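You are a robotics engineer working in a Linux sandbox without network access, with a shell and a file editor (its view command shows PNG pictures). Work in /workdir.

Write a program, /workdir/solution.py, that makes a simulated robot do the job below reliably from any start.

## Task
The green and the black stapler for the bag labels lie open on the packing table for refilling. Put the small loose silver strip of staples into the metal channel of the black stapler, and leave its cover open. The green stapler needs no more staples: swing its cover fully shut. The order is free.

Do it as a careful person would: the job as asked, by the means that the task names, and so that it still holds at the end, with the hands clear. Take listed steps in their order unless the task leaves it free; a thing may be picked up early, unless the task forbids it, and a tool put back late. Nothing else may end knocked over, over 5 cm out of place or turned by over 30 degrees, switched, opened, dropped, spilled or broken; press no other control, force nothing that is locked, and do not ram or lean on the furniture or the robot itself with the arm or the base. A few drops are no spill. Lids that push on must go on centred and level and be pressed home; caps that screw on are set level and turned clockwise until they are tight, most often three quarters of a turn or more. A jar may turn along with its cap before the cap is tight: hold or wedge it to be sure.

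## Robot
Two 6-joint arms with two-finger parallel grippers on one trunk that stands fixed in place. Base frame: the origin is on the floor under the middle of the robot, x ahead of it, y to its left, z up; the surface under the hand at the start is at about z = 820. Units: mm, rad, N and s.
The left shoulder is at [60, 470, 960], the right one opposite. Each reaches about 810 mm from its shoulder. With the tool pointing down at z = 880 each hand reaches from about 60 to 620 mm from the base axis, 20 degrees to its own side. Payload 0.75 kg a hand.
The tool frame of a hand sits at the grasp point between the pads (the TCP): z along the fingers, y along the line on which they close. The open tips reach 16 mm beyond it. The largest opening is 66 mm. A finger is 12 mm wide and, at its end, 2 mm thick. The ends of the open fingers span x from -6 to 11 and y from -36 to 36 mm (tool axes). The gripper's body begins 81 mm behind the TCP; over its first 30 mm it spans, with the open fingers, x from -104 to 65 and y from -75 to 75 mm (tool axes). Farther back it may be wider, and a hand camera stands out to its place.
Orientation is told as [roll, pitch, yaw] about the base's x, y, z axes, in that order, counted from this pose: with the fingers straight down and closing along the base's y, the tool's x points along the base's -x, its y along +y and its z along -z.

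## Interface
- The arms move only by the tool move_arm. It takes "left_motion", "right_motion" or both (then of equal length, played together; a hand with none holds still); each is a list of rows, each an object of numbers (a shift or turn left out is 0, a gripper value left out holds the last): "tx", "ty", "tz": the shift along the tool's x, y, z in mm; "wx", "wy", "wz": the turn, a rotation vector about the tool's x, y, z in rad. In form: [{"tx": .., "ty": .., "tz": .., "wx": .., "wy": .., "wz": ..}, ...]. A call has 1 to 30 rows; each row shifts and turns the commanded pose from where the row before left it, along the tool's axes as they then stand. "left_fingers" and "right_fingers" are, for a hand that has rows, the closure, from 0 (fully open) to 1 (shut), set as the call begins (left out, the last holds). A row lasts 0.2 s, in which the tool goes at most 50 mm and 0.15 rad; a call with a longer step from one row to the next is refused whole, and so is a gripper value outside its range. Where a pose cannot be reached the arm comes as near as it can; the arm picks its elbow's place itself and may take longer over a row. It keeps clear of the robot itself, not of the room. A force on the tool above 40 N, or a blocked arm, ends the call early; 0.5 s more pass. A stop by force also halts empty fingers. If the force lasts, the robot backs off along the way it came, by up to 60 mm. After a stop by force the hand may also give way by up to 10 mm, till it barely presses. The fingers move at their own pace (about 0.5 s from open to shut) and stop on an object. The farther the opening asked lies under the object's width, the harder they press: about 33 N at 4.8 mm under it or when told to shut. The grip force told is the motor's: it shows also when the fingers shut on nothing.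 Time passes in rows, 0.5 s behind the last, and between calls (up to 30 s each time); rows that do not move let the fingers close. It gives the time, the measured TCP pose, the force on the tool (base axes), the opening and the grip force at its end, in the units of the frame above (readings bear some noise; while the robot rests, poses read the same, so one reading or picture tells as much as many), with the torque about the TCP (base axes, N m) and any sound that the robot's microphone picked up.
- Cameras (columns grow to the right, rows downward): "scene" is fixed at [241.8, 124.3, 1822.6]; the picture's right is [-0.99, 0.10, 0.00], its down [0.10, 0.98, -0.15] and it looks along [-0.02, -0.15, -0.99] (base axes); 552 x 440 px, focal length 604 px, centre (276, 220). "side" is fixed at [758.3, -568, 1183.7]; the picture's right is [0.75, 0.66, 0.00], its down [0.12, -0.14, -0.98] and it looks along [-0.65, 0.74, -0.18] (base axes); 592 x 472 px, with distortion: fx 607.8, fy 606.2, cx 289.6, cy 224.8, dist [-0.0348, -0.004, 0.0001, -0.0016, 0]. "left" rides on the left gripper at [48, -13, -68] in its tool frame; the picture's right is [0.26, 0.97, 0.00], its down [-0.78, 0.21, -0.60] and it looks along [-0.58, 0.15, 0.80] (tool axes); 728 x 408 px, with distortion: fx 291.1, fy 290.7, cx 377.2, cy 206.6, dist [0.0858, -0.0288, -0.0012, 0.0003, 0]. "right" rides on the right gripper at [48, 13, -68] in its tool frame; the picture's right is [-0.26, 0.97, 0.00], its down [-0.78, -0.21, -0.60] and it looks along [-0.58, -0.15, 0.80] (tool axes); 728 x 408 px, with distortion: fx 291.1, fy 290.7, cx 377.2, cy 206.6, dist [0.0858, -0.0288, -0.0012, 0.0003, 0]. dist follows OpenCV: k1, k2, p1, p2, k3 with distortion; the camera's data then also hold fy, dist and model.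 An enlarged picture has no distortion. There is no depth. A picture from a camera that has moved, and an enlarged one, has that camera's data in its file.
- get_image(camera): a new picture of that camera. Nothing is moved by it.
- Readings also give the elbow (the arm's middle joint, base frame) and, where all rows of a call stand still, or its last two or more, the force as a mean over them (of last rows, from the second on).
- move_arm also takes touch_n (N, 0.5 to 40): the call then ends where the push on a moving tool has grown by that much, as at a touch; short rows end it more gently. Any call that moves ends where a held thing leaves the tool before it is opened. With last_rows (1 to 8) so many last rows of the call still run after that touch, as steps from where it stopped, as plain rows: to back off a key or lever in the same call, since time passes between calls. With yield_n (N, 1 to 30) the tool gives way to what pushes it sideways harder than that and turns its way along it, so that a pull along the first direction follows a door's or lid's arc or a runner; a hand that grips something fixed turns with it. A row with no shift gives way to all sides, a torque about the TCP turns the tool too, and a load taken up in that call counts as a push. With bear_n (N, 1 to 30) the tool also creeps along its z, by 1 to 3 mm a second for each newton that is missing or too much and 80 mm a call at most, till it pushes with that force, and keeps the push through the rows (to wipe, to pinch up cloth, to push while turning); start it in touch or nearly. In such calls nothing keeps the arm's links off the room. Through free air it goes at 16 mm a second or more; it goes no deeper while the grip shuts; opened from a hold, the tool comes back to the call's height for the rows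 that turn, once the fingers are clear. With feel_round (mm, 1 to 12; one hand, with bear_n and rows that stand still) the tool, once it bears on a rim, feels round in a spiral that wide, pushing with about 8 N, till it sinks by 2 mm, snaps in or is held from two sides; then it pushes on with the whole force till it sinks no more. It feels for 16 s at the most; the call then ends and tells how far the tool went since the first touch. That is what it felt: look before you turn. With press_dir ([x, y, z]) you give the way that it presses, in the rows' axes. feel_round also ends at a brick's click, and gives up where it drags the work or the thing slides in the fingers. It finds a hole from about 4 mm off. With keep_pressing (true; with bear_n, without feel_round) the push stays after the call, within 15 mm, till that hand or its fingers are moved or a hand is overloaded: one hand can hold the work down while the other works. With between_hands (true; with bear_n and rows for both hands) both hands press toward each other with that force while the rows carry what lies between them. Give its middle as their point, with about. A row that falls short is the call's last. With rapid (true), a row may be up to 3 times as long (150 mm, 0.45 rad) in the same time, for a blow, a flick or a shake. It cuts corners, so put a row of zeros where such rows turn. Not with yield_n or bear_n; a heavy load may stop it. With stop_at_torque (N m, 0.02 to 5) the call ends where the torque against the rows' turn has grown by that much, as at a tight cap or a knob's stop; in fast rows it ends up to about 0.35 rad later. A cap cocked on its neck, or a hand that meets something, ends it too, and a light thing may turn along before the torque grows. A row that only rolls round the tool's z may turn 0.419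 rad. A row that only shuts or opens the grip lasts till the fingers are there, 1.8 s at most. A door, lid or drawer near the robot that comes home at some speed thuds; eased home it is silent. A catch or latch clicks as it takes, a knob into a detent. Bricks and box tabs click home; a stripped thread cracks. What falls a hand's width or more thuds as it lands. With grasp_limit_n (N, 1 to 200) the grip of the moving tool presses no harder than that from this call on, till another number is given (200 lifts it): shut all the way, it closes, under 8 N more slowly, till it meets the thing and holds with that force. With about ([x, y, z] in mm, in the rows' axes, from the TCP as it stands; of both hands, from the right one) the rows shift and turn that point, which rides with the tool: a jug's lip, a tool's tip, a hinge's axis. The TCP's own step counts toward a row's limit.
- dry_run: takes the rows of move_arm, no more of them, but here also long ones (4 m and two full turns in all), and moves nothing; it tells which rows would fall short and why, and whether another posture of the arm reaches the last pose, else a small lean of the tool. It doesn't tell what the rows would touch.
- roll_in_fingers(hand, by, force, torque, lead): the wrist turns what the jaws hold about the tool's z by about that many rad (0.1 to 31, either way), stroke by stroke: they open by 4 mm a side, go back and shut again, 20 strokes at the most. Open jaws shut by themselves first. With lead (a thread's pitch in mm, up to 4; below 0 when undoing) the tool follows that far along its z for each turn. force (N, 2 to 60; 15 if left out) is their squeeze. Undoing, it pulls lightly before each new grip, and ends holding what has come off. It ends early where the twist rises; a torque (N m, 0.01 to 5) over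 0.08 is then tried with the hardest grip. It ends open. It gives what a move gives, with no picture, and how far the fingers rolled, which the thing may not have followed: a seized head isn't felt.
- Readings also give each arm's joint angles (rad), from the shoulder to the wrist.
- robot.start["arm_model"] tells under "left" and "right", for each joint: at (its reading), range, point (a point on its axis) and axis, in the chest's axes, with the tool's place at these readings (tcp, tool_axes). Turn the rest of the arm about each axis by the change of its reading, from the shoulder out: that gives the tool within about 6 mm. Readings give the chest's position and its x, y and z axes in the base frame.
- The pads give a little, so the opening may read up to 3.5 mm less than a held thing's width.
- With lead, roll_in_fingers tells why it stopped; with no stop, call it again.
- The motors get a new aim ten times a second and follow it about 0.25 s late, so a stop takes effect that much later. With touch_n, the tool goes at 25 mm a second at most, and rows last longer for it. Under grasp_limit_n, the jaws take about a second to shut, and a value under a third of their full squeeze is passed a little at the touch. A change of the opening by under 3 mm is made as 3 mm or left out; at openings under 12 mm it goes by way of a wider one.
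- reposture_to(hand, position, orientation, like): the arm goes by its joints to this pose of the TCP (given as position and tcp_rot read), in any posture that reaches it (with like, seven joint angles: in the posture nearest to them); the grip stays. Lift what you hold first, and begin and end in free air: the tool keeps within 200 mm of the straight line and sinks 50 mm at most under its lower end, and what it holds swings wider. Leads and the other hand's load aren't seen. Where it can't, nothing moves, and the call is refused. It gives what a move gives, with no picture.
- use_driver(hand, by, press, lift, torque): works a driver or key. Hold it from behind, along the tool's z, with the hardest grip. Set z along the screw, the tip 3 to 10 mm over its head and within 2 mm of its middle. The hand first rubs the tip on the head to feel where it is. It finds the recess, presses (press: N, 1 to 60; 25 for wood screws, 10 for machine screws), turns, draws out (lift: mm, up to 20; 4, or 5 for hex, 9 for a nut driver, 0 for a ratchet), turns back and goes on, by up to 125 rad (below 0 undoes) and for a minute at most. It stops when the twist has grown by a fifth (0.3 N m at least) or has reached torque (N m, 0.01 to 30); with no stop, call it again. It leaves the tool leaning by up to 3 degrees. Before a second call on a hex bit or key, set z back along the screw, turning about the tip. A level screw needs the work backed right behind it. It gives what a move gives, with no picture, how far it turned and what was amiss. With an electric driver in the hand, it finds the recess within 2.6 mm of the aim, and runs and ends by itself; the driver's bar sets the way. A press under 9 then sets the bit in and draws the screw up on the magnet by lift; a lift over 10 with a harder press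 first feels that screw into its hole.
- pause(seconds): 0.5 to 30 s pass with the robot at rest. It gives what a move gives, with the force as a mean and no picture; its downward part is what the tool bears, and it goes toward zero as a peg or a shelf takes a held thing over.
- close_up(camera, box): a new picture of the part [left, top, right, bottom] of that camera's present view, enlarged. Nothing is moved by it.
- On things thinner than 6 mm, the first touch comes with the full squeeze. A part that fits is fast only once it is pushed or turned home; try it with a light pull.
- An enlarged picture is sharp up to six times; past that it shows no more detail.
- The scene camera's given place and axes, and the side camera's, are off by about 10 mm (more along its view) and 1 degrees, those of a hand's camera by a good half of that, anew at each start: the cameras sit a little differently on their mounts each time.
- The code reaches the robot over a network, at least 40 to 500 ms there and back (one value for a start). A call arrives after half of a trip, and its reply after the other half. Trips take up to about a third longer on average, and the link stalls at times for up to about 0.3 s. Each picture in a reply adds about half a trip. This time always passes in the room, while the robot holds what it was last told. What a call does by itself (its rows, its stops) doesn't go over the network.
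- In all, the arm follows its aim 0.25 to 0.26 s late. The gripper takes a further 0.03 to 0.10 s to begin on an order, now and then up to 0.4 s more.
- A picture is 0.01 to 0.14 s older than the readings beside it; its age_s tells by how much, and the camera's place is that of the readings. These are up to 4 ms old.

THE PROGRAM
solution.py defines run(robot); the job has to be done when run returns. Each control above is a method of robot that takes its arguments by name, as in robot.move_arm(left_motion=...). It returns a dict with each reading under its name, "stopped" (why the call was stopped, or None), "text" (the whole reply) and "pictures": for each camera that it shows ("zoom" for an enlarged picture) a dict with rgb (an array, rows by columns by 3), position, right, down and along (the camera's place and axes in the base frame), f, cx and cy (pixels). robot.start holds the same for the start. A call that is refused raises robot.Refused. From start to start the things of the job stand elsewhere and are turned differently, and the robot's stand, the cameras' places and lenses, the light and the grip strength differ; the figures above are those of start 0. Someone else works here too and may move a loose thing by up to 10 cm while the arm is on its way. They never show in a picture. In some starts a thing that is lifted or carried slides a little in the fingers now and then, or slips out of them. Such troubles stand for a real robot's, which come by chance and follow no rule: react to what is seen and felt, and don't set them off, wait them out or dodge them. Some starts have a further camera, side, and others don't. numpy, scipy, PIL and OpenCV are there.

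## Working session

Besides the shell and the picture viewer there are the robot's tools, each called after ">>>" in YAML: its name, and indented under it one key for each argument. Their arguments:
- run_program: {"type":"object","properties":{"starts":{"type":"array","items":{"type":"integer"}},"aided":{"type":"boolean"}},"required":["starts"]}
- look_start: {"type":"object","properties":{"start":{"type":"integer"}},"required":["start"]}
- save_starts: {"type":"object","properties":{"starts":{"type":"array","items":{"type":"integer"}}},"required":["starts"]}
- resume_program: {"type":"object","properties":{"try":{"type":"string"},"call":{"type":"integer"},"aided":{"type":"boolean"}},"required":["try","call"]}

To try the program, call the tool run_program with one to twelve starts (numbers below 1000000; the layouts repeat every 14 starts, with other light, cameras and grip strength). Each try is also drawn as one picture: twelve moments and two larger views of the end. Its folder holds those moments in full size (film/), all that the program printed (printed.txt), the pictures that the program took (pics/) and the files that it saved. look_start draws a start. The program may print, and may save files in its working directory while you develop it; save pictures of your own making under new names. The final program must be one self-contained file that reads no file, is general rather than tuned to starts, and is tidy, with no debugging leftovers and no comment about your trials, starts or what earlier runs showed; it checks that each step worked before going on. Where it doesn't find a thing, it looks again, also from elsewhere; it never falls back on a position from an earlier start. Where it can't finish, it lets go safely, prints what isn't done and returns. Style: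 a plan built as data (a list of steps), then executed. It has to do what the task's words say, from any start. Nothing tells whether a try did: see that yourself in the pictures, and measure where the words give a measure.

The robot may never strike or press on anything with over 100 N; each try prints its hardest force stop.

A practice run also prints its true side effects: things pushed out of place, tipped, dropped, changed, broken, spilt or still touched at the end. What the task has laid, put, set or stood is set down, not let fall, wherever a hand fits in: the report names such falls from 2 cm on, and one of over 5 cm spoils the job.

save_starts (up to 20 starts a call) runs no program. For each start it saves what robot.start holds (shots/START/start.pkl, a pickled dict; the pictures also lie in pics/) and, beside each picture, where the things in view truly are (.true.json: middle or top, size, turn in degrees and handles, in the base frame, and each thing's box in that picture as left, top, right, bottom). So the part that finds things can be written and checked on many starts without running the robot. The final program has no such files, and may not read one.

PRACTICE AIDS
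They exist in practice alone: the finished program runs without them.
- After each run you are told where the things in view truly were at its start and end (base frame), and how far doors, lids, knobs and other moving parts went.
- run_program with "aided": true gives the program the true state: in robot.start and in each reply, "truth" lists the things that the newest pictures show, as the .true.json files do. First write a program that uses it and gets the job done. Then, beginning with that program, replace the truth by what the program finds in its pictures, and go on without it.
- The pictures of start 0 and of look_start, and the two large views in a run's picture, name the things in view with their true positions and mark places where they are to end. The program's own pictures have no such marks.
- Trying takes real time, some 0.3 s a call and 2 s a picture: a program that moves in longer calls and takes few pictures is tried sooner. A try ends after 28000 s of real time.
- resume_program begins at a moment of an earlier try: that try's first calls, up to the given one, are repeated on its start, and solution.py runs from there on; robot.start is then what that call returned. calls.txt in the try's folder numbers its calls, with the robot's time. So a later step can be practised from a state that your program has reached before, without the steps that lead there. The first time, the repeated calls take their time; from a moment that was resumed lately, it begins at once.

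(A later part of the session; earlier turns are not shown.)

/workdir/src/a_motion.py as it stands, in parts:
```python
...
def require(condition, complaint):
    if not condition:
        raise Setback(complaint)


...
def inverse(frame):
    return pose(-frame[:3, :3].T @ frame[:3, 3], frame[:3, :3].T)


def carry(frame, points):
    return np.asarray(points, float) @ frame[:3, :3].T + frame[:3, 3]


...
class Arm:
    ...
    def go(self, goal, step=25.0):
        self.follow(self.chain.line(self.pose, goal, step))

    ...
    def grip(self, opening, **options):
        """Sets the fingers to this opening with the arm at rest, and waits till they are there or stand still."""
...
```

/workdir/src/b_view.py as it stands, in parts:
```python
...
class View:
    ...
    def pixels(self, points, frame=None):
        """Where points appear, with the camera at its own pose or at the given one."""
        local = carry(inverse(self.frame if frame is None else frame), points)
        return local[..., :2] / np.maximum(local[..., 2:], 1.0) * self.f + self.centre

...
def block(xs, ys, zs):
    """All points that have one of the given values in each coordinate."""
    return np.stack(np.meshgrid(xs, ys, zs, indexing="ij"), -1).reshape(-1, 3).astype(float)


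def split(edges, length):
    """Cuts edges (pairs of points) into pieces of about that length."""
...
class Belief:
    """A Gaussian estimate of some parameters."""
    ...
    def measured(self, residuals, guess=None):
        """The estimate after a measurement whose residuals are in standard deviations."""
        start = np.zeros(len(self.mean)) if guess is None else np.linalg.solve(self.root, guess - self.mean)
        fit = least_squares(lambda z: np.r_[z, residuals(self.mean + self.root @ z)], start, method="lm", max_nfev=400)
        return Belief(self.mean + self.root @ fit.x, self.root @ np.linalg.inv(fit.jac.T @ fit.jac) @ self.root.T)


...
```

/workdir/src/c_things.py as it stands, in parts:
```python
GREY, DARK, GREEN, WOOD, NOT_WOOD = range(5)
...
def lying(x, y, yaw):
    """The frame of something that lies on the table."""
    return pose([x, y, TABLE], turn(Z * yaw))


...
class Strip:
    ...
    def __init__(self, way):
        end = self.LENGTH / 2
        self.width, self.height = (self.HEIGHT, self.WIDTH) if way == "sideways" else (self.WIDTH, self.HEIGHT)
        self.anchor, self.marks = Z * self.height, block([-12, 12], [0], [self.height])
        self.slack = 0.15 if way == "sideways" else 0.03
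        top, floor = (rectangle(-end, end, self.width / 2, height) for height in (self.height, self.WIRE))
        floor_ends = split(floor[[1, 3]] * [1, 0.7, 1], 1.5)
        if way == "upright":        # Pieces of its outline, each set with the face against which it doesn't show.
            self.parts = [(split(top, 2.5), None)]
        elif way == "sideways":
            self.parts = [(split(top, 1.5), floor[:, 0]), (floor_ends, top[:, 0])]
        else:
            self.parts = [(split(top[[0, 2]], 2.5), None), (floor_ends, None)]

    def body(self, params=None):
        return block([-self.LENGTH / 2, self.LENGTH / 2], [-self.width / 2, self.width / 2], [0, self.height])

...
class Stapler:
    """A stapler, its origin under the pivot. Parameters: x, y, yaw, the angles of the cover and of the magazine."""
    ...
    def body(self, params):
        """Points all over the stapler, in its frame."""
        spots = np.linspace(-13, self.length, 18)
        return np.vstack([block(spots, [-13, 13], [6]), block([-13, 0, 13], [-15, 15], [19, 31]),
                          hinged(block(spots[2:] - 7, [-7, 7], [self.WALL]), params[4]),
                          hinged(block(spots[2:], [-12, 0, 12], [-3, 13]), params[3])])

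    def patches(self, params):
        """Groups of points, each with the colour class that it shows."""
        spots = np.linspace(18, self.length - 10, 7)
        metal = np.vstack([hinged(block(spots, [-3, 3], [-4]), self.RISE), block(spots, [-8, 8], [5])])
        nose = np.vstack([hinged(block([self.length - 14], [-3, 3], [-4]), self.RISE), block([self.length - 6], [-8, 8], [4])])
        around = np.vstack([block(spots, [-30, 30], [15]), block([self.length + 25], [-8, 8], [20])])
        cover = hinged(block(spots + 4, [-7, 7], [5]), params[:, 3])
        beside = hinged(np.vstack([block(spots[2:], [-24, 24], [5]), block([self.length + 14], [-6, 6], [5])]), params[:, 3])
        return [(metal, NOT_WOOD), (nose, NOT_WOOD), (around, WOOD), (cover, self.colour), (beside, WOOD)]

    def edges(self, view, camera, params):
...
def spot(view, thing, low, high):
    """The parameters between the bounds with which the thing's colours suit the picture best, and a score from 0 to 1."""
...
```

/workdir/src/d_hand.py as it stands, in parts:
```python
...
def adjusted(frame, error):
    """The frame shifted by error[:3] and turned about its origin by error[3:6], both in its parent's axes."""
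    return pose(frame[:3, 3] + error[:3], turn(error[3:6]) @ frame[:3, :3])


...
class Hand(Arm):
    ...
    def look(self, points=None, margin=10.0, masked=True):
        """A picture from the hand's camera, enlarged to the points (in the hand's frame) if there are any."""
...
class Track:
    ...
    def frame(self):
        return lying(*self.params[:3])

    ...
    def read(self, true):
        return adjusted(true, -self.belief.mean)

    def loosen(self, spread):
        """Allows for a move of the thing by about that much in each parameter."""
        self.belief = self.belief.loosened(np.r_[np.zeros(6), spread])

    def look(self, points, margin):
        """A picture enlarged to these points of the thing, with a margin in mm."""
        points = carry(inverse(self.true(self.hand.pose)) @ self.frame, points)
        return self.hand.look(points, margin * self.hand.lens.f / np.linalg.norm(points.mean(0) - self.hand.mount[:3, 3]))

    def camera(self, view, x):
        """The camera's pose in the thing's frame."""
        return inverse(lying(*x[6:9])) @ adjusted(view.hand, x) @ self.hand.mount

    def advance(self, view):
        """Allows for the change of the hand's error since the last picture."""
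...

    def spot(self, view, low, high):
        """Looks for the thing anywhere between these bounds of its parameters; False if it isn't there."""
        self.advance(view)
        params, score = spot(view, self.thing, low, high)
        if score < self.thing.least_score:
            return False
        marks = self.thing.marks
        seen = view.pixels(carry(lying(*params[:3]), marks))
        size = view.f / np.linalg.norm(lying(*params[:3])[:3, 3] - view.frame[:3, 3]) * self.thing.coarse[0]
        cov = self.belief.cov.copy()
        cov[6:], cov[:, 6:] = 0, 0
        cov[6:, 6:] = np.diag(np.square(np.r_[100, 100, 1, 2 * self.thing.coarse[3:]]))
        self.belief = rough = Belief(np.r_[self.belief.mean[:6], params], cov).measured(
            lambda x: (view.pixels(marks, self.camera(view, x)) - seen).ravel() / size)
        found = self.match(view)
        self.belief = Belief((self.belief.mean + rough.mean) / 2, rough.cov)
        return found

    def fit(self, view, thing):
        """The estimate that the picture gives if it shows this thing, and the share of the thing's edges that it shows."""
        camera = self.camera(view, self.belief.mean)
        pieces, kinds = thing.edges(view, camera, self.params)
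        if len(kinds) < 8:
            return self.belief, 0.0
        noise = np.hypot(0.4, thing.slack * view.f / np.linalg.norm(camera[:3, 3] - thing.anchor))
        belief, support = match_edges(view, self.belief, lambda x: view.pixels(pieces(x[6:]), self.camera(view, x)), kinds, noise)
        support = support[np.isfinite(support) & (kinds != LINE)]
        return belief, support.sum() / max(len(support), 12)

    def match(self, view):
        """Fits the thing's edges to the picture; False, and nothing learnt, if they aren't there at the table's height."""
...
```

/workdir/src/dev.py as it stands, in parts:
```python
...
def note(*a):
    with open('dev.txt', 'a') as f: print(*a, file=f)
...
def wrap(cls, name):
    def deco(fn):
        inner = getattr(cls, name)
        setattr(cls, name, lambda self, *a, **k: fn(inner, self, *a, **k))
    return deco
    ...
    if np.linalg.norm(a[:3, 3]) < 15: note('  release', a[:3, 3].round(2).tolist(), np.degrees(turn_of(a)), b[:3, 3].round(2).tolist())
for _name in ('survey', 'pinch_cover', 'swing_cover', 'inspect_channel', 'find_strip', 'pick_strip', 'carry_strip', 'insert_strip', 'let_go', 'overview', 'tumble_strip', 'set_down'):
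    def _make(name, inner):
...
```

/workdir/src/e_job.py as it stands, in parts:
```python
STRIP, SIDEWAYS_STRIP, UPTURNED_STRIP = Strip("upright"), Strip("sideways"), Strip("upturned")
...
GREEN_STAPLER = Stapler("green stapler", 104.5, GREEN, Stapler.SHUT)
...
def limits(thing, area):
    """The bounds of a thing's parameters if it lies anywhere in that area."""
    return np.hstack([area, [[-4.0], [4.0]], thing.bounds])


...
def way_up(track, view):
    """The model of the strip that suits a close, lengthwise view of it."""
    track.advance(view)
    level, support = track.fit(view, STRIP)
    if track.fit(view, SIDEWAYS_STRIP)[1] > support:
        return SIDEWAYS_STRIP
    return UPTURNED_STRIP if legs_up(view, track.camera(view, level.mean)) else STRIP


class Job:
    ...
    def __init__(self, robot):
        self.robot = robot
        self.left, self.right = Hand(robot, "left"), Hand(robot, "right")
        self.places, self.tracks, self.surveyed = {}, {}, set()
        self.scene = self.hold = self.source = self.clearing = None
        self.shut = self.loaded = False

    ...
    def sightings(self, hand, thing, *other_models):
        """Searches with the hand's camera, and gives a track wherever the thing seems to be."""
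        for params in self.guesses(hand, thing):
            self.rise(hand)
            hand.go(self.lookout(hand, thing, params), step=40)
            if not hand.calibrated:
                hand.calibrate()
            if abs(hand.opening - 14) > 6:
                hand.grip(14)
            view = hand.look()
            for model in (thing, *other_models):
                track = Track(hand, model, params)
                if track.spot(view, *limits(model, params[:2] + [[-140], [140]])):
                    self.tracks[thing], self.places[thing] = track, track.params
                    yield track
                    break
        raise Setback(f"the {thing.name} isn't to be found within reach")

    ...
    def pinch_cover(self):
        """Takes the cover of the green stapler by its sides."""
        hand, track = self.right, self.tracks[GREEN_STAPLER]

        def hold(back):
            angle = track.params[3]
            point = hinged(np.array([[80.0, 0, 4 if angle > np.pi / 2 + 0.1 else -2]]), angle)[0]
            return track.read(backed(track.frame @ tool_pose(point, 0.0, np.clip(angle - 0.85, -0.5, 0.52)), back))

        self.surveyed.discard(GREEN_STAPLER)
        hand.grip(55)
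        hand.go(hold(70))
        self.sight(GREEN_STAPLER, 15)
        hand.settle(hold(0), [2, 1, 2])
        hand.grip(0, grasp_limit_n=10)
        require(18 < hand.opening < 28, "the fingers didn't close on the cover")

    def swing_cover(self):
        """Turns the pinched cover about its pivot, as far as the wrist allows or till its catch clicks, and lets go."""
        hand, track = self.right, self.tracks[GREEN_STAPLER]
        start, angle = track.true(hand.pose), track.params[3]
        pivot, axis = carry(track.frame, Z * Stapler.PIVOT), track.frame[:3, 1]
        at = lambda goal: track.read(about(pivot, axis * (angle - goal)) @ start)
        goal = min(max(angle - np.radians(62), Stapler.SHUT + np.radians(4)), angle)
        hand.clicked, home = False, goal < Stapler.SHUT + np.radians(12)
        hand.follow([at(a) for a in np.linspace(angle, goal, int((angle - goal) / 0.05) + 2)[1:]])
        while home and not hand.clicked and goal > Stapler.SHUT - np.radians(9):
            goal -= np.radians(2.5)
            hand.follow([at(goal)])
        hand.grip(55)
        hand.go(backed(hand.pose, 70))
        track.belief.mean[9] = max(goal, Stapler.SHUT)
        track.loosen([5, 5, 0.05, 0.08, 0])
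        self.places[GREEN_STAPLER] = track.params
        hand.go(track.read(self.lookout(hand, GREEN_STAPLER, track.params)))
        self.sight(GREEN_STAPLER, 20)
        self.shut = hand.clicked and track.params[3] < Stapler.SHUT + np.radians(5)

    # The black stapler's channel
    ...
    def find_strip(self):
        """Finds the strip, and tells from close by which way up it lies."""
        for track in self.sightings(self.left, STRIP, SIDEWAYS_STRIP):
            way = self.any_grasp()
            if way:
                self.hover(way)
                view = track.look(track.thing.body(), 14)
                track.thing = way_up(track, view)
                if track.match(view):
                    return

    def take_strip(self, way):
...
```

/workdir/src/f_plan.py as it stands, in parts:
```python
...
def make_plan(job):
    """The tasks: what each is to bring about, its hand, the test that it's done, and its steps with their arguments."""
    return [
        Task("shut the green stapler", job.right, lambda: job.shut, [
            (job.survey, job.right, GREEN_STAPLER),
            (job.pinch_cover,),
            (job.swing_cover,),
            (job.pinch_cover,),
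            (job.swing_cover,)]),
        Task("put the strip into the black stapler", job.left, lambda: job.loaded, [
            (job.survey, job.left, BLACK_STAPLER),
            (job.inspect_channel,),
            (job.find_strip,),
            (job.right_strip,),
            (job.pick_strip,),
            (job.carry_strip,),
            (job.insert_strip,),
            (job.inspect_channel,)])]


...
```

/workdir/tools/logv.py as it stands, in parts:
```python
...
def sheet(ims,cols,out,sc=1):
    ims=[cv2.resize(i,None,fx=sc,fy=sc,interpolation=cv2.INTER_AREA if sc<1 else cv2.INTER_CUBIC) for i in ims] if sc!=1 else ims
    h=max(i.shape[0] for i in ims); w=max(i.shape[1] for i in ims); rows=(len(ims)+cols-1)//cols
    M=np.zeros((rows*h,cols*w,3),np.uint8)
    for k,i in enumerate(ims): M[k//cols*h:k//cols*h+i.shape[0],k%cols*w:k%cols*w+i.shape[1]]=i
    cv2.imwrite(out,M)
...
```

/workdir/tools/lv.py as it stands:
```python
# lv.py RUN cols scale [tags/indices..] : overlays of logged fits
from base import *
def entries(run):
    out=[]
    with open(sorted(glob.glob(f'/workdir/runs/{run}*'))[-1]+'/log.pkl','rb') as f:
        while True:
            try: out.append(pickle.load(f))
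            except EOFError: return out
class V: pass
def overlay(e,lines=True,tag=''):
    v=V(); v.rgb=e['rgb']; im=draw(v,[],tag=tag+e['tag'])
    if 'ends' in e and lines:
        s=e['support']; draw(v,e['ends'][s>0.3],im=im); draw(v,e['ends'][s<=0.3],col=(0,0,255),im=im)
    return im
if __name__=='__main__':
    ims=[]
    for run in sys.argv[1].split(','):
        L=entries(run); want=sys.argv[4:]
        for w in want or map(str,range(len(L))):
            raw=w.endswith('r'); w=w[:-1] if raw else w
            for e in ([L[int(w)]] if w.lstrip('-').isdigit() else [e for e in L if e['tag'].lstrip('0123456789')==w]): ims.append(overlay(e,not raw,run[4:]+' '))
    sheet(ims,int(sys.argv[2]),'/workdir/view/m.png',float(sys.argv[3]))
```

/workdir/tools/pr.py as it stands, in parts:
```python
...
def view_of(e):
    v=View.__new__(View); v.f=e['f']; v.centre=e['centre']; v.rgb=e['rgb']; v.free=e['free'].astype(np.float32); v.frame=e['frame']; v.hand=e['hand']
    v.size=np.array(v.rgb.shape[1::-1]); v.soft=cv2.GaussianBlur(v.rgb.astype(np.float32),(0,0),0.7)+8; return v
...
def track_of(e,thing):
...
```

View /workdir/view/m.png

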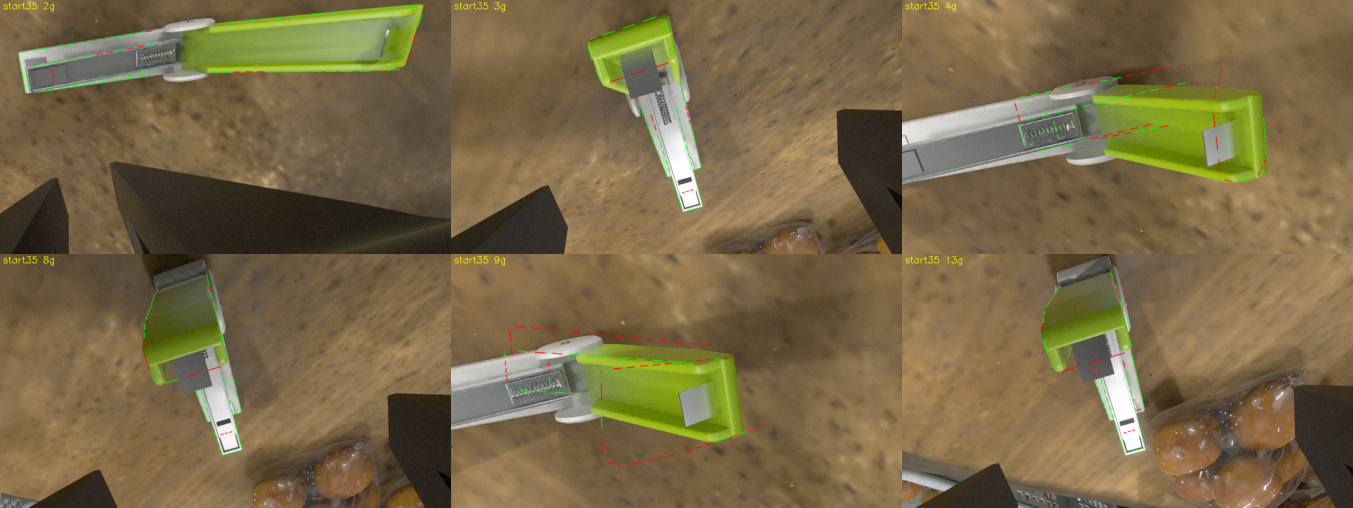

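```bash
cd /workdir; grep -h " [0-9]*[swu] \(ok\|FAIL\)" runs/02[0-6]_*/dev.txt | awk '{z=substr($4,2)+0; print (z>2?"close":"far"), substr($1,length($1)), $2, $3}' | sort | uniq -c | awk '{printf "%s:%s %s %s %s | ", $1,$2,$3,$4,$5} END{print ""}'; grep -n -A8 "find_strip" runs/026_start44/dev.txt | cut -c1-150 | head -40; cat src/t_green.py | head -5; cat tools/dev.sh
```

```text
4:close s FAIL 0.00 | 114:close s ok 1.00 | 1:close s ok 1.00/0.80 | 1:close s ok 1.00/0.85/0.61 | 1:close s ok 1.00/0.85/0.62 | 3:close s ok 1.00/0.88 | 1:close s ok 1.00/0.88/0.61 | 2:close s ok 1.00/0.88/0.64 | 1:close s ok 1.00/0.88/0.70 | 1:close s ok 1.00/0.88/0.87 | 1:close s ok 1.00/0.92 | 1:close s ok 1.00/0.92/0.62 | 2:close s ok 1.00/0.92/0.71 | 1:close s ok 1.00/0.92/0.74 | 1:close u ok 0.88 | 1:close u ok 0.95 | 1:close u ok 0.97 | 6:close u ok 1.00 | 1:close u ok 1.00/0.91/1.00 | 1:close w FAIL 0.00 | 1:close w FAIL 0.02 | 1:close w FAIL 0.55 | 1:close w ok 0.11/1.00/0.08 | 1:close w ok 0.40/0.92/0.52 | 1:close w ok 0.50/1.00/0.35 | 1:close w ok 0.52/0.89/0.21 | 1:close w ok 0.60/1.00/0.00 | 1:close w ok 0.61/1.00/0.55 | 1:close w ok 0.63/1.00 | 1:close w ok 0.80 | 1:close w ok 0.85 | 1:close w ok 0.86/1.00/0.65 | 1:close w ok 0.88 | 1:close w ok 0.92 | 1:close w ok 0.93 | 1:close w ok 0.96 | 6:close w ok 0.99 | 22:close w ok 1.00 | 1:far s FAIL 0.27 | 6:far s FAIL 0.29 | 1:far s FAIL 0.51 | 2:far s ok 0.78 | 1:far s ok 0.89 | 33:far s ok 1.00 | 1:far w FAIL 0.28 | 1:far w FAIL 0.41 | 1:far w FAIL 0.42 | 1:far w ok 0.96 | 6:far w ok 1.00 | 
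33:> find_strip 103.2 80.0
34-  spot s 1.00 [310. 226.] 
35-  13s ok 1.00 z1.0 tip=[-37.8  -3.2 181.1] d=[ 0.1 -0.1 -2.4] e=-5.5 [ 3.5 -0.   0.6] p=[310. 226.] [-20.]
36-  way_up s [np.float64(1.0), np.float64(0.51)]
37-  14s ok 1.00 z3.5 tip=[-4.3 -2.1 57.3] d=[-8.4 -7.   1.9] e=-2.4 [ 3.8 -0.1  0.7] p=[313. 227.] [-18.5]
38-> pick_strip 115.1 80.0
39-  way [ 0. -4. -3.]
40-  15s ok 1.00 z3.1 tip=[ 3.4  2.4 57.4] d=[0.8 0.7 0.3] e=-2.1 [ 3.6 -0.   0.8] p=[313. 227.] [-18.6]
41-  16s FAIL 0.00 z3.3 tip=[ 0.6 -1.7 24. ] d=[0. 0. 0.] e=-2.1 [ 3.6 -0.   0.8] p=[313. 227.] [-18.6]
--
52:> find_strip 132.2 80.0
53-  spot s 1.00 [367. 264.] 
54-  20s ok 1.00 z1.0 tip=[ 78.4  64.5 180.1] d=[-0.1 -2.9 -2.4] e=-5.3 [2.8 0.1 0.5] p=[366. 261.] [-200.3]
55-  way_up w [np.float64(0.51), np.float64(0.8)]
56-  21w ok 0.80 z3.5 tip=[ 2.4 11.7 54.9] d=[ 4.8 10.4 -3.1] e=-7.2 [ 3.8 -0.5  0.8] p=[370. 266.] [-198.6]
57-  way [180.   0.   0.]
58-  22w ok 0.88 z3.1 tip=[12.5  6.2 81.2] d=[12.1  5.9 22.1] e=15.0 [ 4.8 -0.9  0.7] p=[378. 268.] [-198.7]
59-  23w ok 0.85 z3.1 tip=[-1.5 -2.1 21.3] d=[-0.1 -0.5 -2.6] e=12.4 [ 4.7 -1.   0.3] p=[378. 268.] [-198.8]
60-  unsettled [-4.1 -0.8 -5.7] [2, 1, 1.5]
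--
71:> find_strip 174.2 80.0
72-  spot s 1.00 [374. 262.] 
73-  28s ok 1.00 z1.0 tip=[ 33.3  17.5 179.8] d=[-0.6 -2.1 -4.2] e=-7.3 [3.2 0.2 0.5] p=[372. 261.] [160.2]
74-  way_up s [np.float64(1.0), np.float64(0.84)]
75-  29s ok 1.00 z3.5 tip=[ 0.9  7.6 60.4] d=[3.5 6.8 3.7] e=-1.5 [4.2 0.3 0.6] p=[375. 264.] [161.3]
76-> pick_strip 185.6 80.0
77-  way [180.   0.   0.]
78-  30s ok 1.00 z3.1 tip=[-0.3  1.  55.4] d=[ 0.5  0.5 -0.4] e=-1.9 [4.2 0.2 0.2] p=[376. 264.] [160.9]
79-  31s ok 1.00 z3.2 tip=[-0.9  1.2 22.9] d=[0.1 0.4 0.4] e=-1.5 [ 4.2  0.5 -0.1] p=[375. 264.] [160.9]
def run(robot):
    A=Arm(robot,'right'); t=truth(robot.start)
    yaw=-np.pi/4
    u=np.array([np.cos(yaw),np.sin(yaw),0]); v=np.cross(Z,u)
    def at(r,ang,off,lean):
#!/bin/bash
cd /workdir; tools/build.sh src/a_motion.py src/b_view.py src/c_things.py src/d_hand.py src/e_job.py src/f_plan.py src/dev.py "$@"
```

```bash
cd /workdir; cp -r src old/src_026; python3 - <<'E'
import re
p='src/c_things.py'; s=open(p).read()
s=s.replace("""            self.parts = [(split(top, 1.5), floor[:, 0]), (floor_ends, top[:, 0])]
""","""            self.parts = [(split(top, 1.5), floor[:, 0]), (floor_ends, top[:, 0]),
                          *((split(floor[[k]], 1.5), np.vstack([top[:, 0], floor[2 - k]])) for k in (0, 2))]
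""")
s=s.replace("""        return [(metal, NOT_WOOD), (nose, NOT_WOOD), (around, WOOD), (cover, self.colour), (beside, WOOD)]
""","""        behind = block([-30, -45, -60], [-6, 6], [10]) + X * self.length * np.minimum(np.cos(params[:, 3, None, None]), 0)
        return [(metal, NOT_WOOD), (nose, NOT_WOOD), (around, WOOD), (cover, self.colour), (beside, WOOD), (behind, WOOD)]
""")
open(p,'w').write(s)
p='src/d_hand.py'; s=open(p).read()
old=s[s.index("    def spot(self, view, low, high):"):s.index("    def fit(self, view, thing):")]
new='''    def locate(self, view, low, high):
        """Places the thing roughly, by its colours, anywhere between these bounds of its parameters; False if it isn't there."""
        self.advance(view)
        params, score = spot(view, self.thing, low, high)
        if score < self.thing.least_score:
            return False
        marks = self.thing.marks
        seen = view.pixels(carry(lying(*params[:3]), marks))
        size = view.f / np.linalg.norm(lying(*params[:3])[:3, 3] - view.frame[:3, 3]) * self.thing.coarse[0]
        cov = self.belief.cov.copy()
        cov[6:], cov[:, 6:] = 0, 0
        cov[6:, 6:] = np.diag(np.square(np.r_[100, 100, 1, 2 * self.thing.coarse[3:]]))
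        self.belief = Belief(np.r_[self.belief.mean[:6], params], cov).measured(
            lambda x: (view.pixels(marks, self.camera(view, x)) - seen).ravel() / size)
        return True

    def confirm(self, view):
        """Whether the edges of the thing just located are there. From afar they don't make its place any surer."""
        rough, found = self.belief, self.match(view)
        self.belief = Belief((self.belief.mean + rough.mean) / 2, rough.cov)
        return found

'''
s=s.replace(old,new); open(p,'w').write(s)
p='src/e_job.py'; s=open(p).read()
s=s.replace("""                if track.spot(view, *limits(model, params[:2] + [[-140], [140]])):
""","""                if track.locate(view, *limits(model, params[:2] + [[-140], [140]])) and track.confirm(view):
""")
s=s.replace("""                view = track.look(track.thing.body(), 14)
                track.thing = way_up(track, view)
                if track.match(view):
                    return
""","""                if track.locate(track.look(track.thing.body(), 35), *limits(track.thing, track.params[:2] + [[-30], [30]])):
                    view = track.look(track.thing.body(), 14)
                    track.thing = way_up(track, view)
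                    if track.match(view):
                        return
""")
open(p,'w').write(s)
E
cat > tools/cls.py <<'E'
# offline check of the close classification with disturbed priors
from pr import *
import collections
N={STRIP:'s',SIDEWAYS_STRIP:'w',UPTURNED_STRIP:'u'}
rng=np.random.default_rng(int(sys.argv[1])); out=collections.defaultdict(list)
for d in sorted(glob.glob('/workdir/runs/02[1-9]*')):
    run=d.split('/')[-1]
    try: L=entries(run)
    except Exception: continue
    for e in L:
        if 'prior' in e and e.get('ok') and e['tag'][-1] in 'swu' and e['f']>800:
            true=e['tag'][-1]
            if run=='026_start44' and true=='w': true='s'
            v=view_of(e); t=track_of(e,STRIP); post=e['post'][0]
            rel=inverse(lying(*post[6:9]))@adjusted(v.hand,post)
            if abs(rel[0,0])<0.7 or rel[2,3]<40: continue
            if run=='026_start44' and e['tag']=='22w': post=post.copy(); post[2]-=20; post[6:8]=[372,262]
            t.thing=STRIP if rng.random()<.6 else SIDEWAYS_STRIP
            t.belief=Belief(post+np.r_[rng.normal(0,[7,7,4]),rng.normal(0,.01,3),0,0,rng.normal(0,.05)],np.r_[8,8,6,.03,.03,.03,8,8,.1]); t.seen_from=None
            if not t.locate(v,*limits(t.thing,t.params[:2]+[[-30],[30]])): print(run,e['tag'],'not located'); continue
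            t.advance(v); a=t.fit(v,STRIP)[1]; b=t.fit(v,SIDEWAYS_STRIP)[1]
            t.thing=way_up(t,v); ok=t.match(v)
            r2=inverse(t.frame)@t.true(v.hand); dz=r2[2,3]-rel[2,3]
            out[true].append((a,b))
            if N[t.thing]!=true or not ok or abs(dz)>3: print(run,e['tag'],true,N[t.thing],ok,'%.2f %.2f dz=%.1f'%(a,b,dz))
for k,v in out.items():
    v=np.array(v); print(k,len(v),'upright',np.percentile(v[:,0],[0,10,50,90,100]).round(2).tolist(),'side',np.percentile(v[:,1],[0,10,50,90,100]).round(2).tolist())
E
cd tools; (time python3 cls.py 1) 2>&1 | tail -30
```

```text
023_start0 43s s u False 1.00 0.50 dz=-4.5
023_start0 44s s u False 1.00 0.52 dz=1.7
023_start0 60w not located
023_start0 67w not located
024_start17 35s s u False 1.00 0.46 dz=1.5
024_start17 45s s u True 1.00 0.49 dz=-0.5
024_start17 57s s u True 1.00 0.50 dz=-0.2
026_start44 21w s s True 1.00 0.49 dz=5.4
026_start44 22w s s True 1.00 0.47 dz=-17.3
s 42 upright [1.0, 1.0, 1.0, 1.0, 1.0] side [0.43, 0.46, 0.5, 0.54, 0.68]
w 8 upright [0.51, 0.53, 0.57, 0.57, 0.57] side [0.94, 0.95, 0.98, 0.99, 1.0]
u 3 upright [1.0, 1.0, 1.0, 1.0, 1.0] side [0.44, 0.45, 0.46, 0.47, 0.48]

real	0m58.724s
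user	0m56.081s
sys	0m1.486s
```

```bash
cd /workdir/tools; python3 - <<'E'
from pr import *
ims=[]
for run,i in (('023_start0',43),('023_start0',60),('023_start0',67),('024_start17',35),('024_start17',45),('024_start17',57)):
    e=entries(run)[i]; ims.append(overlay(e,False,run[:3]+' '))
    v=view_of(e); t=track_of(e,STRIP); t.belief=Belief(*e['post']); t.seen_from=None; t.advance(v)
    print(run,i,[spot(v,m,*limits(m,t.params[:2]+[[-30],[30]]))[1].round(2) for m in (STRIP,SIDEWAYS_STRIP)], t.fit(v,UPTURNED_STRIP)[1])
sheet(ims,3,'/workdir/view/m.png',0.55)
E
```

```text
023_start0 43 [np.float32(0.99), np.float32(0.99)] 0.7152354225478332
023_start0 60 [np.float32(0.51), np.float32(0.52)] 0.30880735702539225
023_start0 67 [np.float32(0.5), np.float32(0.51)] 0.19082651489424227
024_start17 35 [np.float32(0.99), np.float32(0.99)] 0.7142857142857143
024_start17 45 [np.float32(0.99), np.float32(1.0)] 0.7142857142857143
024_start17 57 [np.float32(0.99), np.float32(1.0)] 0.7142857142857143
```

View /workdir/view/m.png

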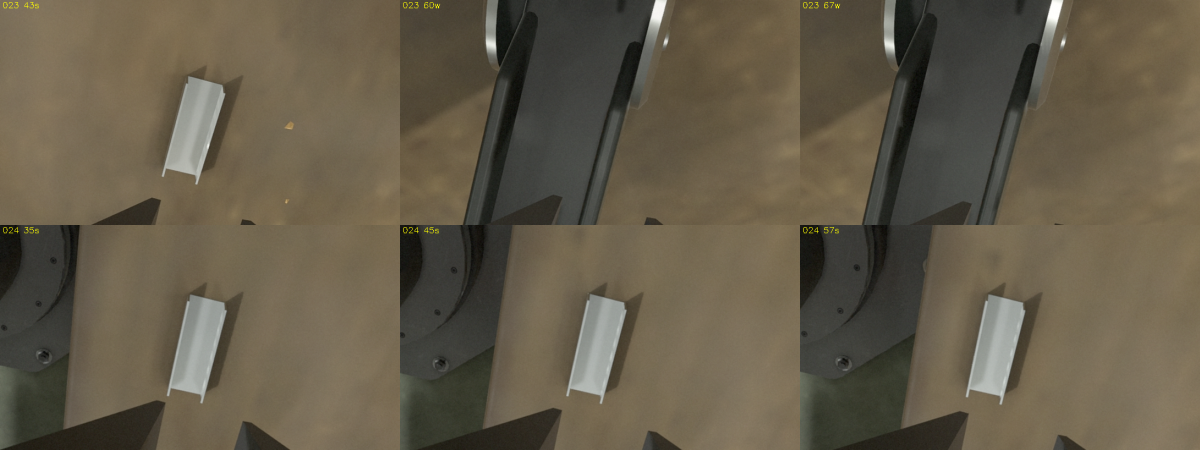

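```bash
cd /workdir; python3 - <<'E'
p='src/e_job.py'; s=open(p).read()
s=s.replace("""    track.advance(view)
    level, support""","""    track.advance(view)
    track.loosen([4, 4, 0])
    level, support""")
open(p,'w').write(s)
p='tools/cls.py'; s=open(p).read()
s=s.replace("            v=view_of(e); t=","            if (run[:3],e['tag']) in (('023','43s'),('023','44s'),('024','35s'),('024','45s'),('024','57s')): true='u'\n            v=view_of(e); t=")
s=s.replace("t.advance(v); a=t.fit(v,STRIP)[1]; b=t.fit(v,SIDEWAYS_STRIP)[1]\n            t.thing=way_up(t,v); ok=t.match(v)","t.thing=way_up(t,v); a=t.fit(v,STRIP)[1]; b=t.fit(v,SIDEWAYS_STRIP)[1]; c=t.fit(v,t.thing)[1]; ok=t.match(v)")
s=s.replace("append((a,b))","append((a,b,c))").replace(".tolist())\n",".tolist(),'own',np.percentile(v[:,2],[0,10,50]).round(2).tolist())\n")
open(p,'w').write(s)
E
cd tools; python3 cls.py 1 > /tmp/a.txt & python3 cls.py 2 > /tmp/b.txt; wait; cat /tmp/a.txt /tmp/b.txt
```

```text
023_start0 60w not located
023_start0 67w not located
026_start44 21w s s True 1.00 0.48 dz=5.4
026_start44 22w s s True 1.00 0.47 dz=-17.3
s 37 upright [1.0, 1.0, 1.0, 1.0, 1.0] side [0.43, 0.46, 0.5, 0.53, 0.61] own [1.0, 1.0, 1.0]
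w 8 upright [0.55, 0.56, 0.57, 0.61, 0.62] side [0.94, 0.95, 0.98, 0.99, 1.0] own [0.94, 0.95, 0.98]
u 8 upright [1.0, 1.0, 1.0, 1.0, 1.0] side [0.44, 0.46, 0.48, 0.5, 0.52] own [1.0, 1.0, 1.0]
023_start0 60w not located
023_start0 67w not located
026_start44 21w s s True 1.00 0.66 dz=5.2
026_start44 22w s s True 1.00 0.42 dz=-17.5
s 37 upright [1.0, 1.0, 1.0, 1.0, 1.0] side [0.42, 0.45, 0.5, 0.55, 0.66] own [1.0, 1.0, 1.0]
w 8 upright [0.42, 0.47, 0.57, 0.59, 0.62] side [0.94, 0.95, 0.98, 0.98, 0.99] own [0.94, 0.95, 0.98]
u 8 upright [1.0, 1.0, 1.0, 1.0, 1.0] side [0.48, 0.48, 0.49, 0.5, 0.51] own [1.0, 1.0, 1.0]
```

```bash
cd /workdir; python3 - <<'E'
p='src/e_job.py'; s=open(p).read()
s=s.replace("self.scene = self.hold = self.source = self.clearing = None","self.scene = self.home = self.hold = self.source = self.clearing = None")
s=s.replace('''        hand.grip(0, grasp_limit_n=10)
        require(18 < hand.opening < 28, "the fingers didn't close on the cover")
''','''        hand.grip(0, grasp_limit_n=25)
        require(18 < hand.opening < 28, "the fingers didn't close on the cover")
        self.home = track.params[:3].copy() if self.home is None else self.home

    def strayed(self):
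        """Whether the green stapler has come away from where it was first taken hold of."""
        now, then = (carry(frame, Stapler.marks) for frame in (self.tracks[GREEN_STAPLER].frame, lying(*self.home)))
        return np.linalg.norm(now - then, axis=1).max() > 24

    def slide_back(self):
        """Slides the pinched stapler back to its place, if need be."""
        hand, track = self.right, self.tracks[GREEN_STAPLER]
        if self.strayed():
            hand.go(track.read(lying(*self.home) @ inverse(track.frame) @ track.true(hand.pose)), step=8)
            track.belief.mean[6:9] = self.home
''')
s=s.replace('''        hand.clicked, home = False, goal < Stapler.SHUT + np.radians(12)
''','''        hand.clicked &= angle < Stapler.SHUT + np.radians(5)
''')
s=s.replace('''        while home and not hand.clicked and goal > Stapler.SHUT - np.radians(9):
''','''        while not hand.clicked and -9 < np.degrees(goal - Stapler.SHUT) < 12:
''')
s=s.replace('''        self.shut = hand.clicked and track.params[3] < Stapler.SHUT + np.radians(5)
''','''        self.shut = hand.clicked and track.params[3] < Stapler.SHUT + np.radians(5) and not self.strayed()
''')
open(p,'w').write(s)
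p='src/f_plan.py'; s=open(p).read()
s=s.replace("""            (job.pinch_cover,),
            (job.swing_cover,),
            (job.pinch_cover,),
            (job.swing_cover,)]),""","""            (job.pinch_cover,),
            (job.slide_back,),
            (job.swing_cover,),
            (job.pinch_cover,),
            (job.slide_back,),
            (job.swing_cover,)]),""")
open(p,'w').write(s)
p='src/dev.py'; s=open(p).read()
s=s.replace("'swing_cover', 'inspect","'swing_cover', 'inspect")
open(p,'w').write(s)
E
cat > src/t_gonly.py <<'E'
_plan = make_plan
def make_plan(job): return _plan(job)[:1]
@wrap(Job, 'slide_back')
def _(inner, self):
    note('  pinched', self.right.opening, self.right.reply['right_finger_force'], 'strayed' if self.strayed() else ''); inner(self)
E
tools/dev.sh src/t_gonly.py
```

```text
(no output)
```

>>> run_program:
  starts: [35,36,37,38]

```text
start 35: the program ran to its end; ended at 115 s after 65 calls; force stops 0; side effects: green stapler was pushed out of place; picture: runs/027_start35/film.png
truly, at the start (base frame, mm): staple strip middle [438.0, 27.0, 822.0], turned 31.0 degrees; black stapler staple channel top [432.0, -72.0, 848.0], turned -45.0 degrees; green stapler cover middle [350.0, -220.0, 865.0], turned to 125.0 degrees (shut 4.0, open 125.0); green stapler magazine middle [415.0, -285.0, 843.0], turned to 14.0 degrees (shut 14.0, open 0.0); green stapler middle [412.0, -282.0, 835.0], turned -45.0 degrees; sweet bun middle [603.0, 500.0, 839.0]; sweet bun middle [547.0, 619.0, 839.0]; sweet bun middle [610.0, 442.0, 839.0]; black stapler magazine middle [422.0, -62.0, 845.0], turned to 14.0 degrees (shut 14.0, open 0.0); black stapler middle [419.0, -59.0, 835.0], turned -45.0 degrees;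 sweet bun middle [547.0, 676.0, 839.0]; sweet bun middle [604.0, 620.0, 839.0]; black stapler cover middle [345.0, 15.0, 872.0], turned to 125.0 degrees (shut 4.0, open 125.0); paper label middle [536.0, 268.0, 820.0], its own corners [[502.0, 265.0, 820.0], [517.0, 239.0, 820.0], [570.0, 270.0, 820.0], [555.0, 296.0, 820.0]], 100% lying open; sweet bun middle [659.0, 505.0, 838.0]; open film bag middle [664.0, 477.0, 835.0]
truly, at the end (base frame, mm): staple strip middle [438.0, 27.0, 822.0], turned 31.0 degrees; black stapler staple channel top [432.0, -72.0, 848.0], turned -45.0 degrees; green stapler cover middle [356.0, -287.0, 863.0], turned to 4.5 degrees (shut 4.0, open 125.0); green stapler magazine middle [360.0, -291.0, 843.0], turned to 14.0 degrees (shut 14.0, open 0.0); green stapler middle [357.0, -289.0, 835.0], turned -42.0 degrees; sweet bun middle [547.0, 619.0, 839.0]; sweet bun middle [547.0, 676.0, 839.0]; sweet bun middle [603.0, 500.0, 839.0]; sweet bun middle [610.0, 442.0, 839.0]; open film bag middle [577.0, 677.0, 835.0]; label drawer middle [462.0, 560.0, 725.0], slid to 0.0 (shut 0.0, open 300.0); sweet bun middle [604.0, 620.0, 839.0]; labelled bun bag middle [638.0, -422.0, 856.0], turned -120.0 degrees
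truly, parts that move: green stapler cover turns from 4 (shut) to 125 (open) degrees: 125 at the start, 4.3 to 125 on the way, 4.5 at the end; green stapler magazine turns from 14 (shut) to 0 (open) degrees: 14 at the start, 10.8 to 14 on the way, 14 at the end; black stapler magazine turns from 14 (shut) to 0 (open) degrees: 14 at the start, 14 to 14 on the way, 14 at the end; black stapler cover turns from 4 (shut) to 125 (open) degrees: 125 at the start, 125 to 125 on the way, 125 at the end; label drawer slides from 0 (shut) to 300 (open) mm: 0 at the start, 0 to 0 on the way, 0 at the end; staple drawer slides from 0 (shut) to 300 (open) mm: 0 at the start, 0 to 0 on the way, 0 at the end
swing_cover: the green stapler isn't where it was
Done: shut the green stapler

start 36: the program ran to its end; ended at 88 s after 40 calls; force stops 0; side effects: none; picture: runs/027_start36/film.png
truly, at the start (base frame, mm): staple strip middle [314.0, 198.0, 822.0], turned 78.0 degrees; black stapler staple channel top [432.0, -72.0, 848.0], turned -45.0 degrees; green stapler cover middle [350.0, -220.0, 865.0], turned to 125.0 degrees (shut 4.0, open 125.0); green stapler magazine middle [415.0, -285.0, 843.0], turned to 14.0 degrees (shut 14.0, open 0.0); green stapler middle [412.0, -282.0, 835.0], turned -45.0 degrees; black stapler magazine middle [422.0, -62.0, 845.0], turned to 14.0 degrees (shut 14.0, open 0.0); black stapler cover middle [345.0, 15.0, 872.0], turned to 125.0 degrees (shut 4.0, open 125.0); black stapler middle [419.0, -59.0, 835.0], turned -45.0 degrees; sweet bun middle [547.0, 619.0, 839.0]; sweet bun middle [603.0, 500.0, 839.0]; sweet bun middle [610.0, 442.0, 839.0]
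truly, at the end (base frame, mm): staple strip middle [314.0, 198.0, 822.0], turned 78.0 degrees; black stapler staple channel top [432.0, -72.0, 848.0], turned -45.0 degrees; green stapler cover middle [439.0, -283.0, 863.0], turned to 4.5 degrees (shut 4.0, open 125.0); green stapler magazine middle [443.0, -287.0, 843.0], turned to 14.0 degrees (shut 14.0, open 0.0); sweet bun middle [547.0, 619.0, 839.0]; green stapler middle [441.0, -284.0, 835.0], turned -49.0 degrees; sweet bun middle [547.0, 676.0, 839.0]; sweet bun middle [603.0, 500.0, 839.0]; open film bag middle [577.0, 677.0, 835.0]; label drawer middle [462.0, 560.0, 725.0], slid to 0.0 (shut 0.0, open 300.0); sweet bun middle [604.0, 620.0, 839.0]; sweet bun middle [610.0, 442.0, 839.0]; labelled bun bag middle [638.0, -422.0, 856.0], turned -120.0 degrees; sweet bun middle [604.0, 677.0, 839.0]
truly, parts that move: green stapler cover turns from 4 (shut) to 125 (open) degrees: 125 at the start, 4.5 to 125 on the way, 4.5 at the end; green stapler magazine turns from 14 (shut) to 0 (open) degrees: 14 at the start, 14 to 14 on the way, 14 at the end; black stapler magazine turns from 14 (shut) to 0 (open) degrees: 14 at the start, 14 to 14 on the way, 14 at the end; black stapler cover turns from 4 (shut) to 125 (open) degrees: 125 at the start, 125 to 125 on the way, 125 at the end; label drawer slides from 0 (shut) to 300 (open) mm: 0 at the start, 0 to 0 on the way, 0 at the end; staple drawer slides from 0 (shut) to 300 (open) mm: 0 at the start, 0 to 0 on the way, 0 at the end
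Done: shut the green stapler

start 37: the program ran to its end; ended at 78 s after 41 calls; force stops 0; side effects: none; picture: runs/027_start37/film.png
truly, at the start (base frame, mm): staple strip middle [262.0, 242.0, 822.0], turned 146.0 degrees; black stapler staple channel top [382.0, -22.0, 848.0], turned -45.0 degrees; green stapler cover middle [300.0, -170.0, 865.0], turned to 125.0 degrees (shut 4.0, open 125.0); green stapler magazine middle [365.0, -235.0, 843.0], turned to 14.0 degrees (shut 14.0, open 0.0); green stapler middle [362.0, -232.0, 835.0], turned -45.0 degrees; sweet bun middle [560.0, 492.0, 839.0]; sweet bun middle [553.0, 550.0, 839.0]; black stapler magazine middle [372.0, -12.0, 845.0], turned to 14.0 degrees (shut 14.0, open 0.0); paper label middle [486.0, 318.0, 820.0], its own corners [[452.0, 315.0, 820.0], [467.0, 289.0, 820.0], [520.0, 320.0, 820.0], [505.0, 346.0, 820.0]], 100% lying open; paper label middle [490.0, 300.0, 820.0], its own corners [[457.0, 291.0, 820.0], [476.0, 268.0, 820.0], [523.0, 308.0, 820.0], [504.0, 331.0, 821.0]], 100% lying open; black stapler middle [369.0, -9.0, 835.0], turned -45.0 degrees; black stapler cover middle [295.0, 65.0, 872.0], turned to 125.0 degrees (shut 4.0, open 125.0); sweet bun middle [616.0, 497.0, 839.0]; sweet bun middle [497.0, 669.0, 839.0]; open film bag middle [614.0, 527.0, 835.0]; sweet bun middle [609.0, 555.0, 838.0]
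truly, at the end (base frame, mm): staple strip middle [262.0, 242.0, 822.0], turned 146.0 degrees; black stapler staple channel top [382.0, -22.0, 848.0], turned -45.0 degrees; green stapler cover middle [357.0, -218.0, 863.0], turned to 4.5 degrees (shut 4.0, open 125.0); sweet bun middle [497.0, 669.0, 839.0]; sweet bun middle [553.0, 550.0, 839.0]; sweet bun middle [560.0, 492.0, 839.0]; green stapler magazine middle [361.0, -223.0, 843.0], turned to 14.0 degrees (shut 14.0, open 0.0); sweet bun middle [497.0, 726.0, 839.0]; paper label middle [486.0, 318.0, 820.0], its own corners [[452.0, 315.0, 820.0], [467.0, 289.0, 820.0], [520.0, 320.0, 820.0], [505.0, 346.0, 820.0]], 100% lying open; sweet bun middle [554.0, 670.0, 839.0]; labelled bun bag middle [588.0, -372.0, 856.0], turned -120.0 degrees; paper label middle [490.0, 300.0, 820.0], its own corners [[457.0, 291.0, 820.0], [476.0, 268.0, 820.0], [523.0, 308.0, 820.0], [504.0, 331.0, 821.0]], 100% lying open; green stapler middle [358.0, -220.0, 835.0], turned -46.0 degrees; open film bag middle [527.0, 727.0, 835.0]; label drawer middle [412.0, 610.0, 725.0], slid to 0.0 (shut 0.0, open 300.0); foil wrapper middle [418.0, -564.0, 708.0], its own corners [[369.0, -537.0, 700.0], [379.0, -603.0, 700.0], [467.0, -585.0, 701.0], [459.0, -527.0, 700.0]], 90% lying open
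truly, parts that move: green stapler cover turns from 4 (shut) to 125 (open) degrees: 125 at the start, 4.5 to 125 on the way, 4.5 at the end; green stapler magazine turns from 14 (shut) to 0 (open) degrees: 14 at the start, 14 to 14 on the way, 14 at the end; black stapler magazine turns from 14 (shut) to 0 (open) degrees: 14 at the start, 14 to 14 on the way, 14 at the end; black stapler cover turns from 4 (shut) to 125 (open) degrees: 125 at the start, 125 to 125 on the way, 125 at the end; label drawer slides from 0 (shut) to 300 (open) mm: 0 at the start, 0 to 0 on the way, 0 at the end; staple drawer slides from 0 (shut) to 300 (open) mm: 0 at the start, 0 to 0 on the way, 0 at the end
Done: shut the green stapler

start 38: the program ran to its end; ended at 81 s after 41 calls; force stops 0; side effects: none; picture: runs/027_start38/film.png
truly, at the start (base frame, mm): staple strip middle [415.0, 228.0, 822.0], turned -100.0 degrees; black stapler staple channel top [432.0, -72.0, 848.0], turned -45.0 degrees; green stapler cover middle [350.0, -220.0, 865.0], turned to 125.0 degrees (shut 4.0, open 125.0); green stapler magazine middle [415.0, -285.0, 843.0], turned to 14.0 degrees (shut 14.0, open 0.0); green stapler middle [412.0, -282.0, 835.0], turned -45.0 degrees; sweet bun middle [603.0, 500.0, 839.0]; sweet bun middle [547.0, 619.0, 839.0]; sweet bun middle [610.0, 442.0, 839.0]; black stapler magazine middle [422.0, -62.0, 845.0], turned to 14.0 degrees (shut 14.0, open 0.0); black stapler middle [419.0, -59.0, 835.0], turned -45.0 degrees; black stapler cover middle [345.0, 15.0, 872.0], turned to 125.0 degrees (shut 4.0, open 125.0); sweet bun middle [547.0, 676.0, 839.0]; sweet bun middle [604.0, 620.0, 839.0]; sweet bun middle [659.0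, 505.0, 838.0]; paper label middle [536.0, 268.0, 820.0], its own corners [[502.0, 265.0, 820.0], [517.0, 239.0, 820.0], [570.0, 270.0, 820.0], [555.0, 296.0, 820.0]], 100% lying open; open film bag middle [664.0, 477.0, 835.0]
truly, at the end (base frame, mm): staple strip middle [415.0, 228.0, 822.0], turned -100.0 degrees; black stapler staple channel top [432.0, -72.0, 848.0], turned -45.0 degrees; green stapler cover middle [421.0, -270.0, 863.0], turned to 4.5 degrees (shut 4.0, open 125.0); green stapler magazine middle [425.0, -275.0, 843.0], turned to 14.0 degrees (shut 14.0, open 0.0); sweet bun middle [547.0, 619.0, 839.0]; green stapler middle [423.0, -272.0, 835.0], turned -49.0 degrees; sweet bun middle [547.0, 676.0, 839.0]; sweet bun middle [603.0, 500.0, 839.0]; open film bag middle [577.0, 677.0, 835.0]; sweet bun middle [604.0, 620.0, 839.0]; sweet bun middle [610.0, 442.0, 839.0]; labelled bun bag middle [638.0, -422.0, 856.0], turned -120.0 degrees; sweet bun middle [604.0, 677.0, 839.0]
truly, parts that move: green stapler cover turns from 4 (shut) to 125 (open) degrees: 125 at the start, 4.5 to 125 on the way, 4.5 at the end; green stapler magazine turns from 14 (shut) to 0 (open) degrees: 14 at the start, 14 to 14 on the way, 14 at the end; black stapler magazine turns from 14 (shut) to 0 (open) degrees: 14 at the start, 14 to 14 on the way, 14 at the end; black stapler cover turns from 4 (shut) to 125 (open) degrees: 125 at the start, 125 to 125 on the way, 125 at the end
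Done: shut the green stapler
```

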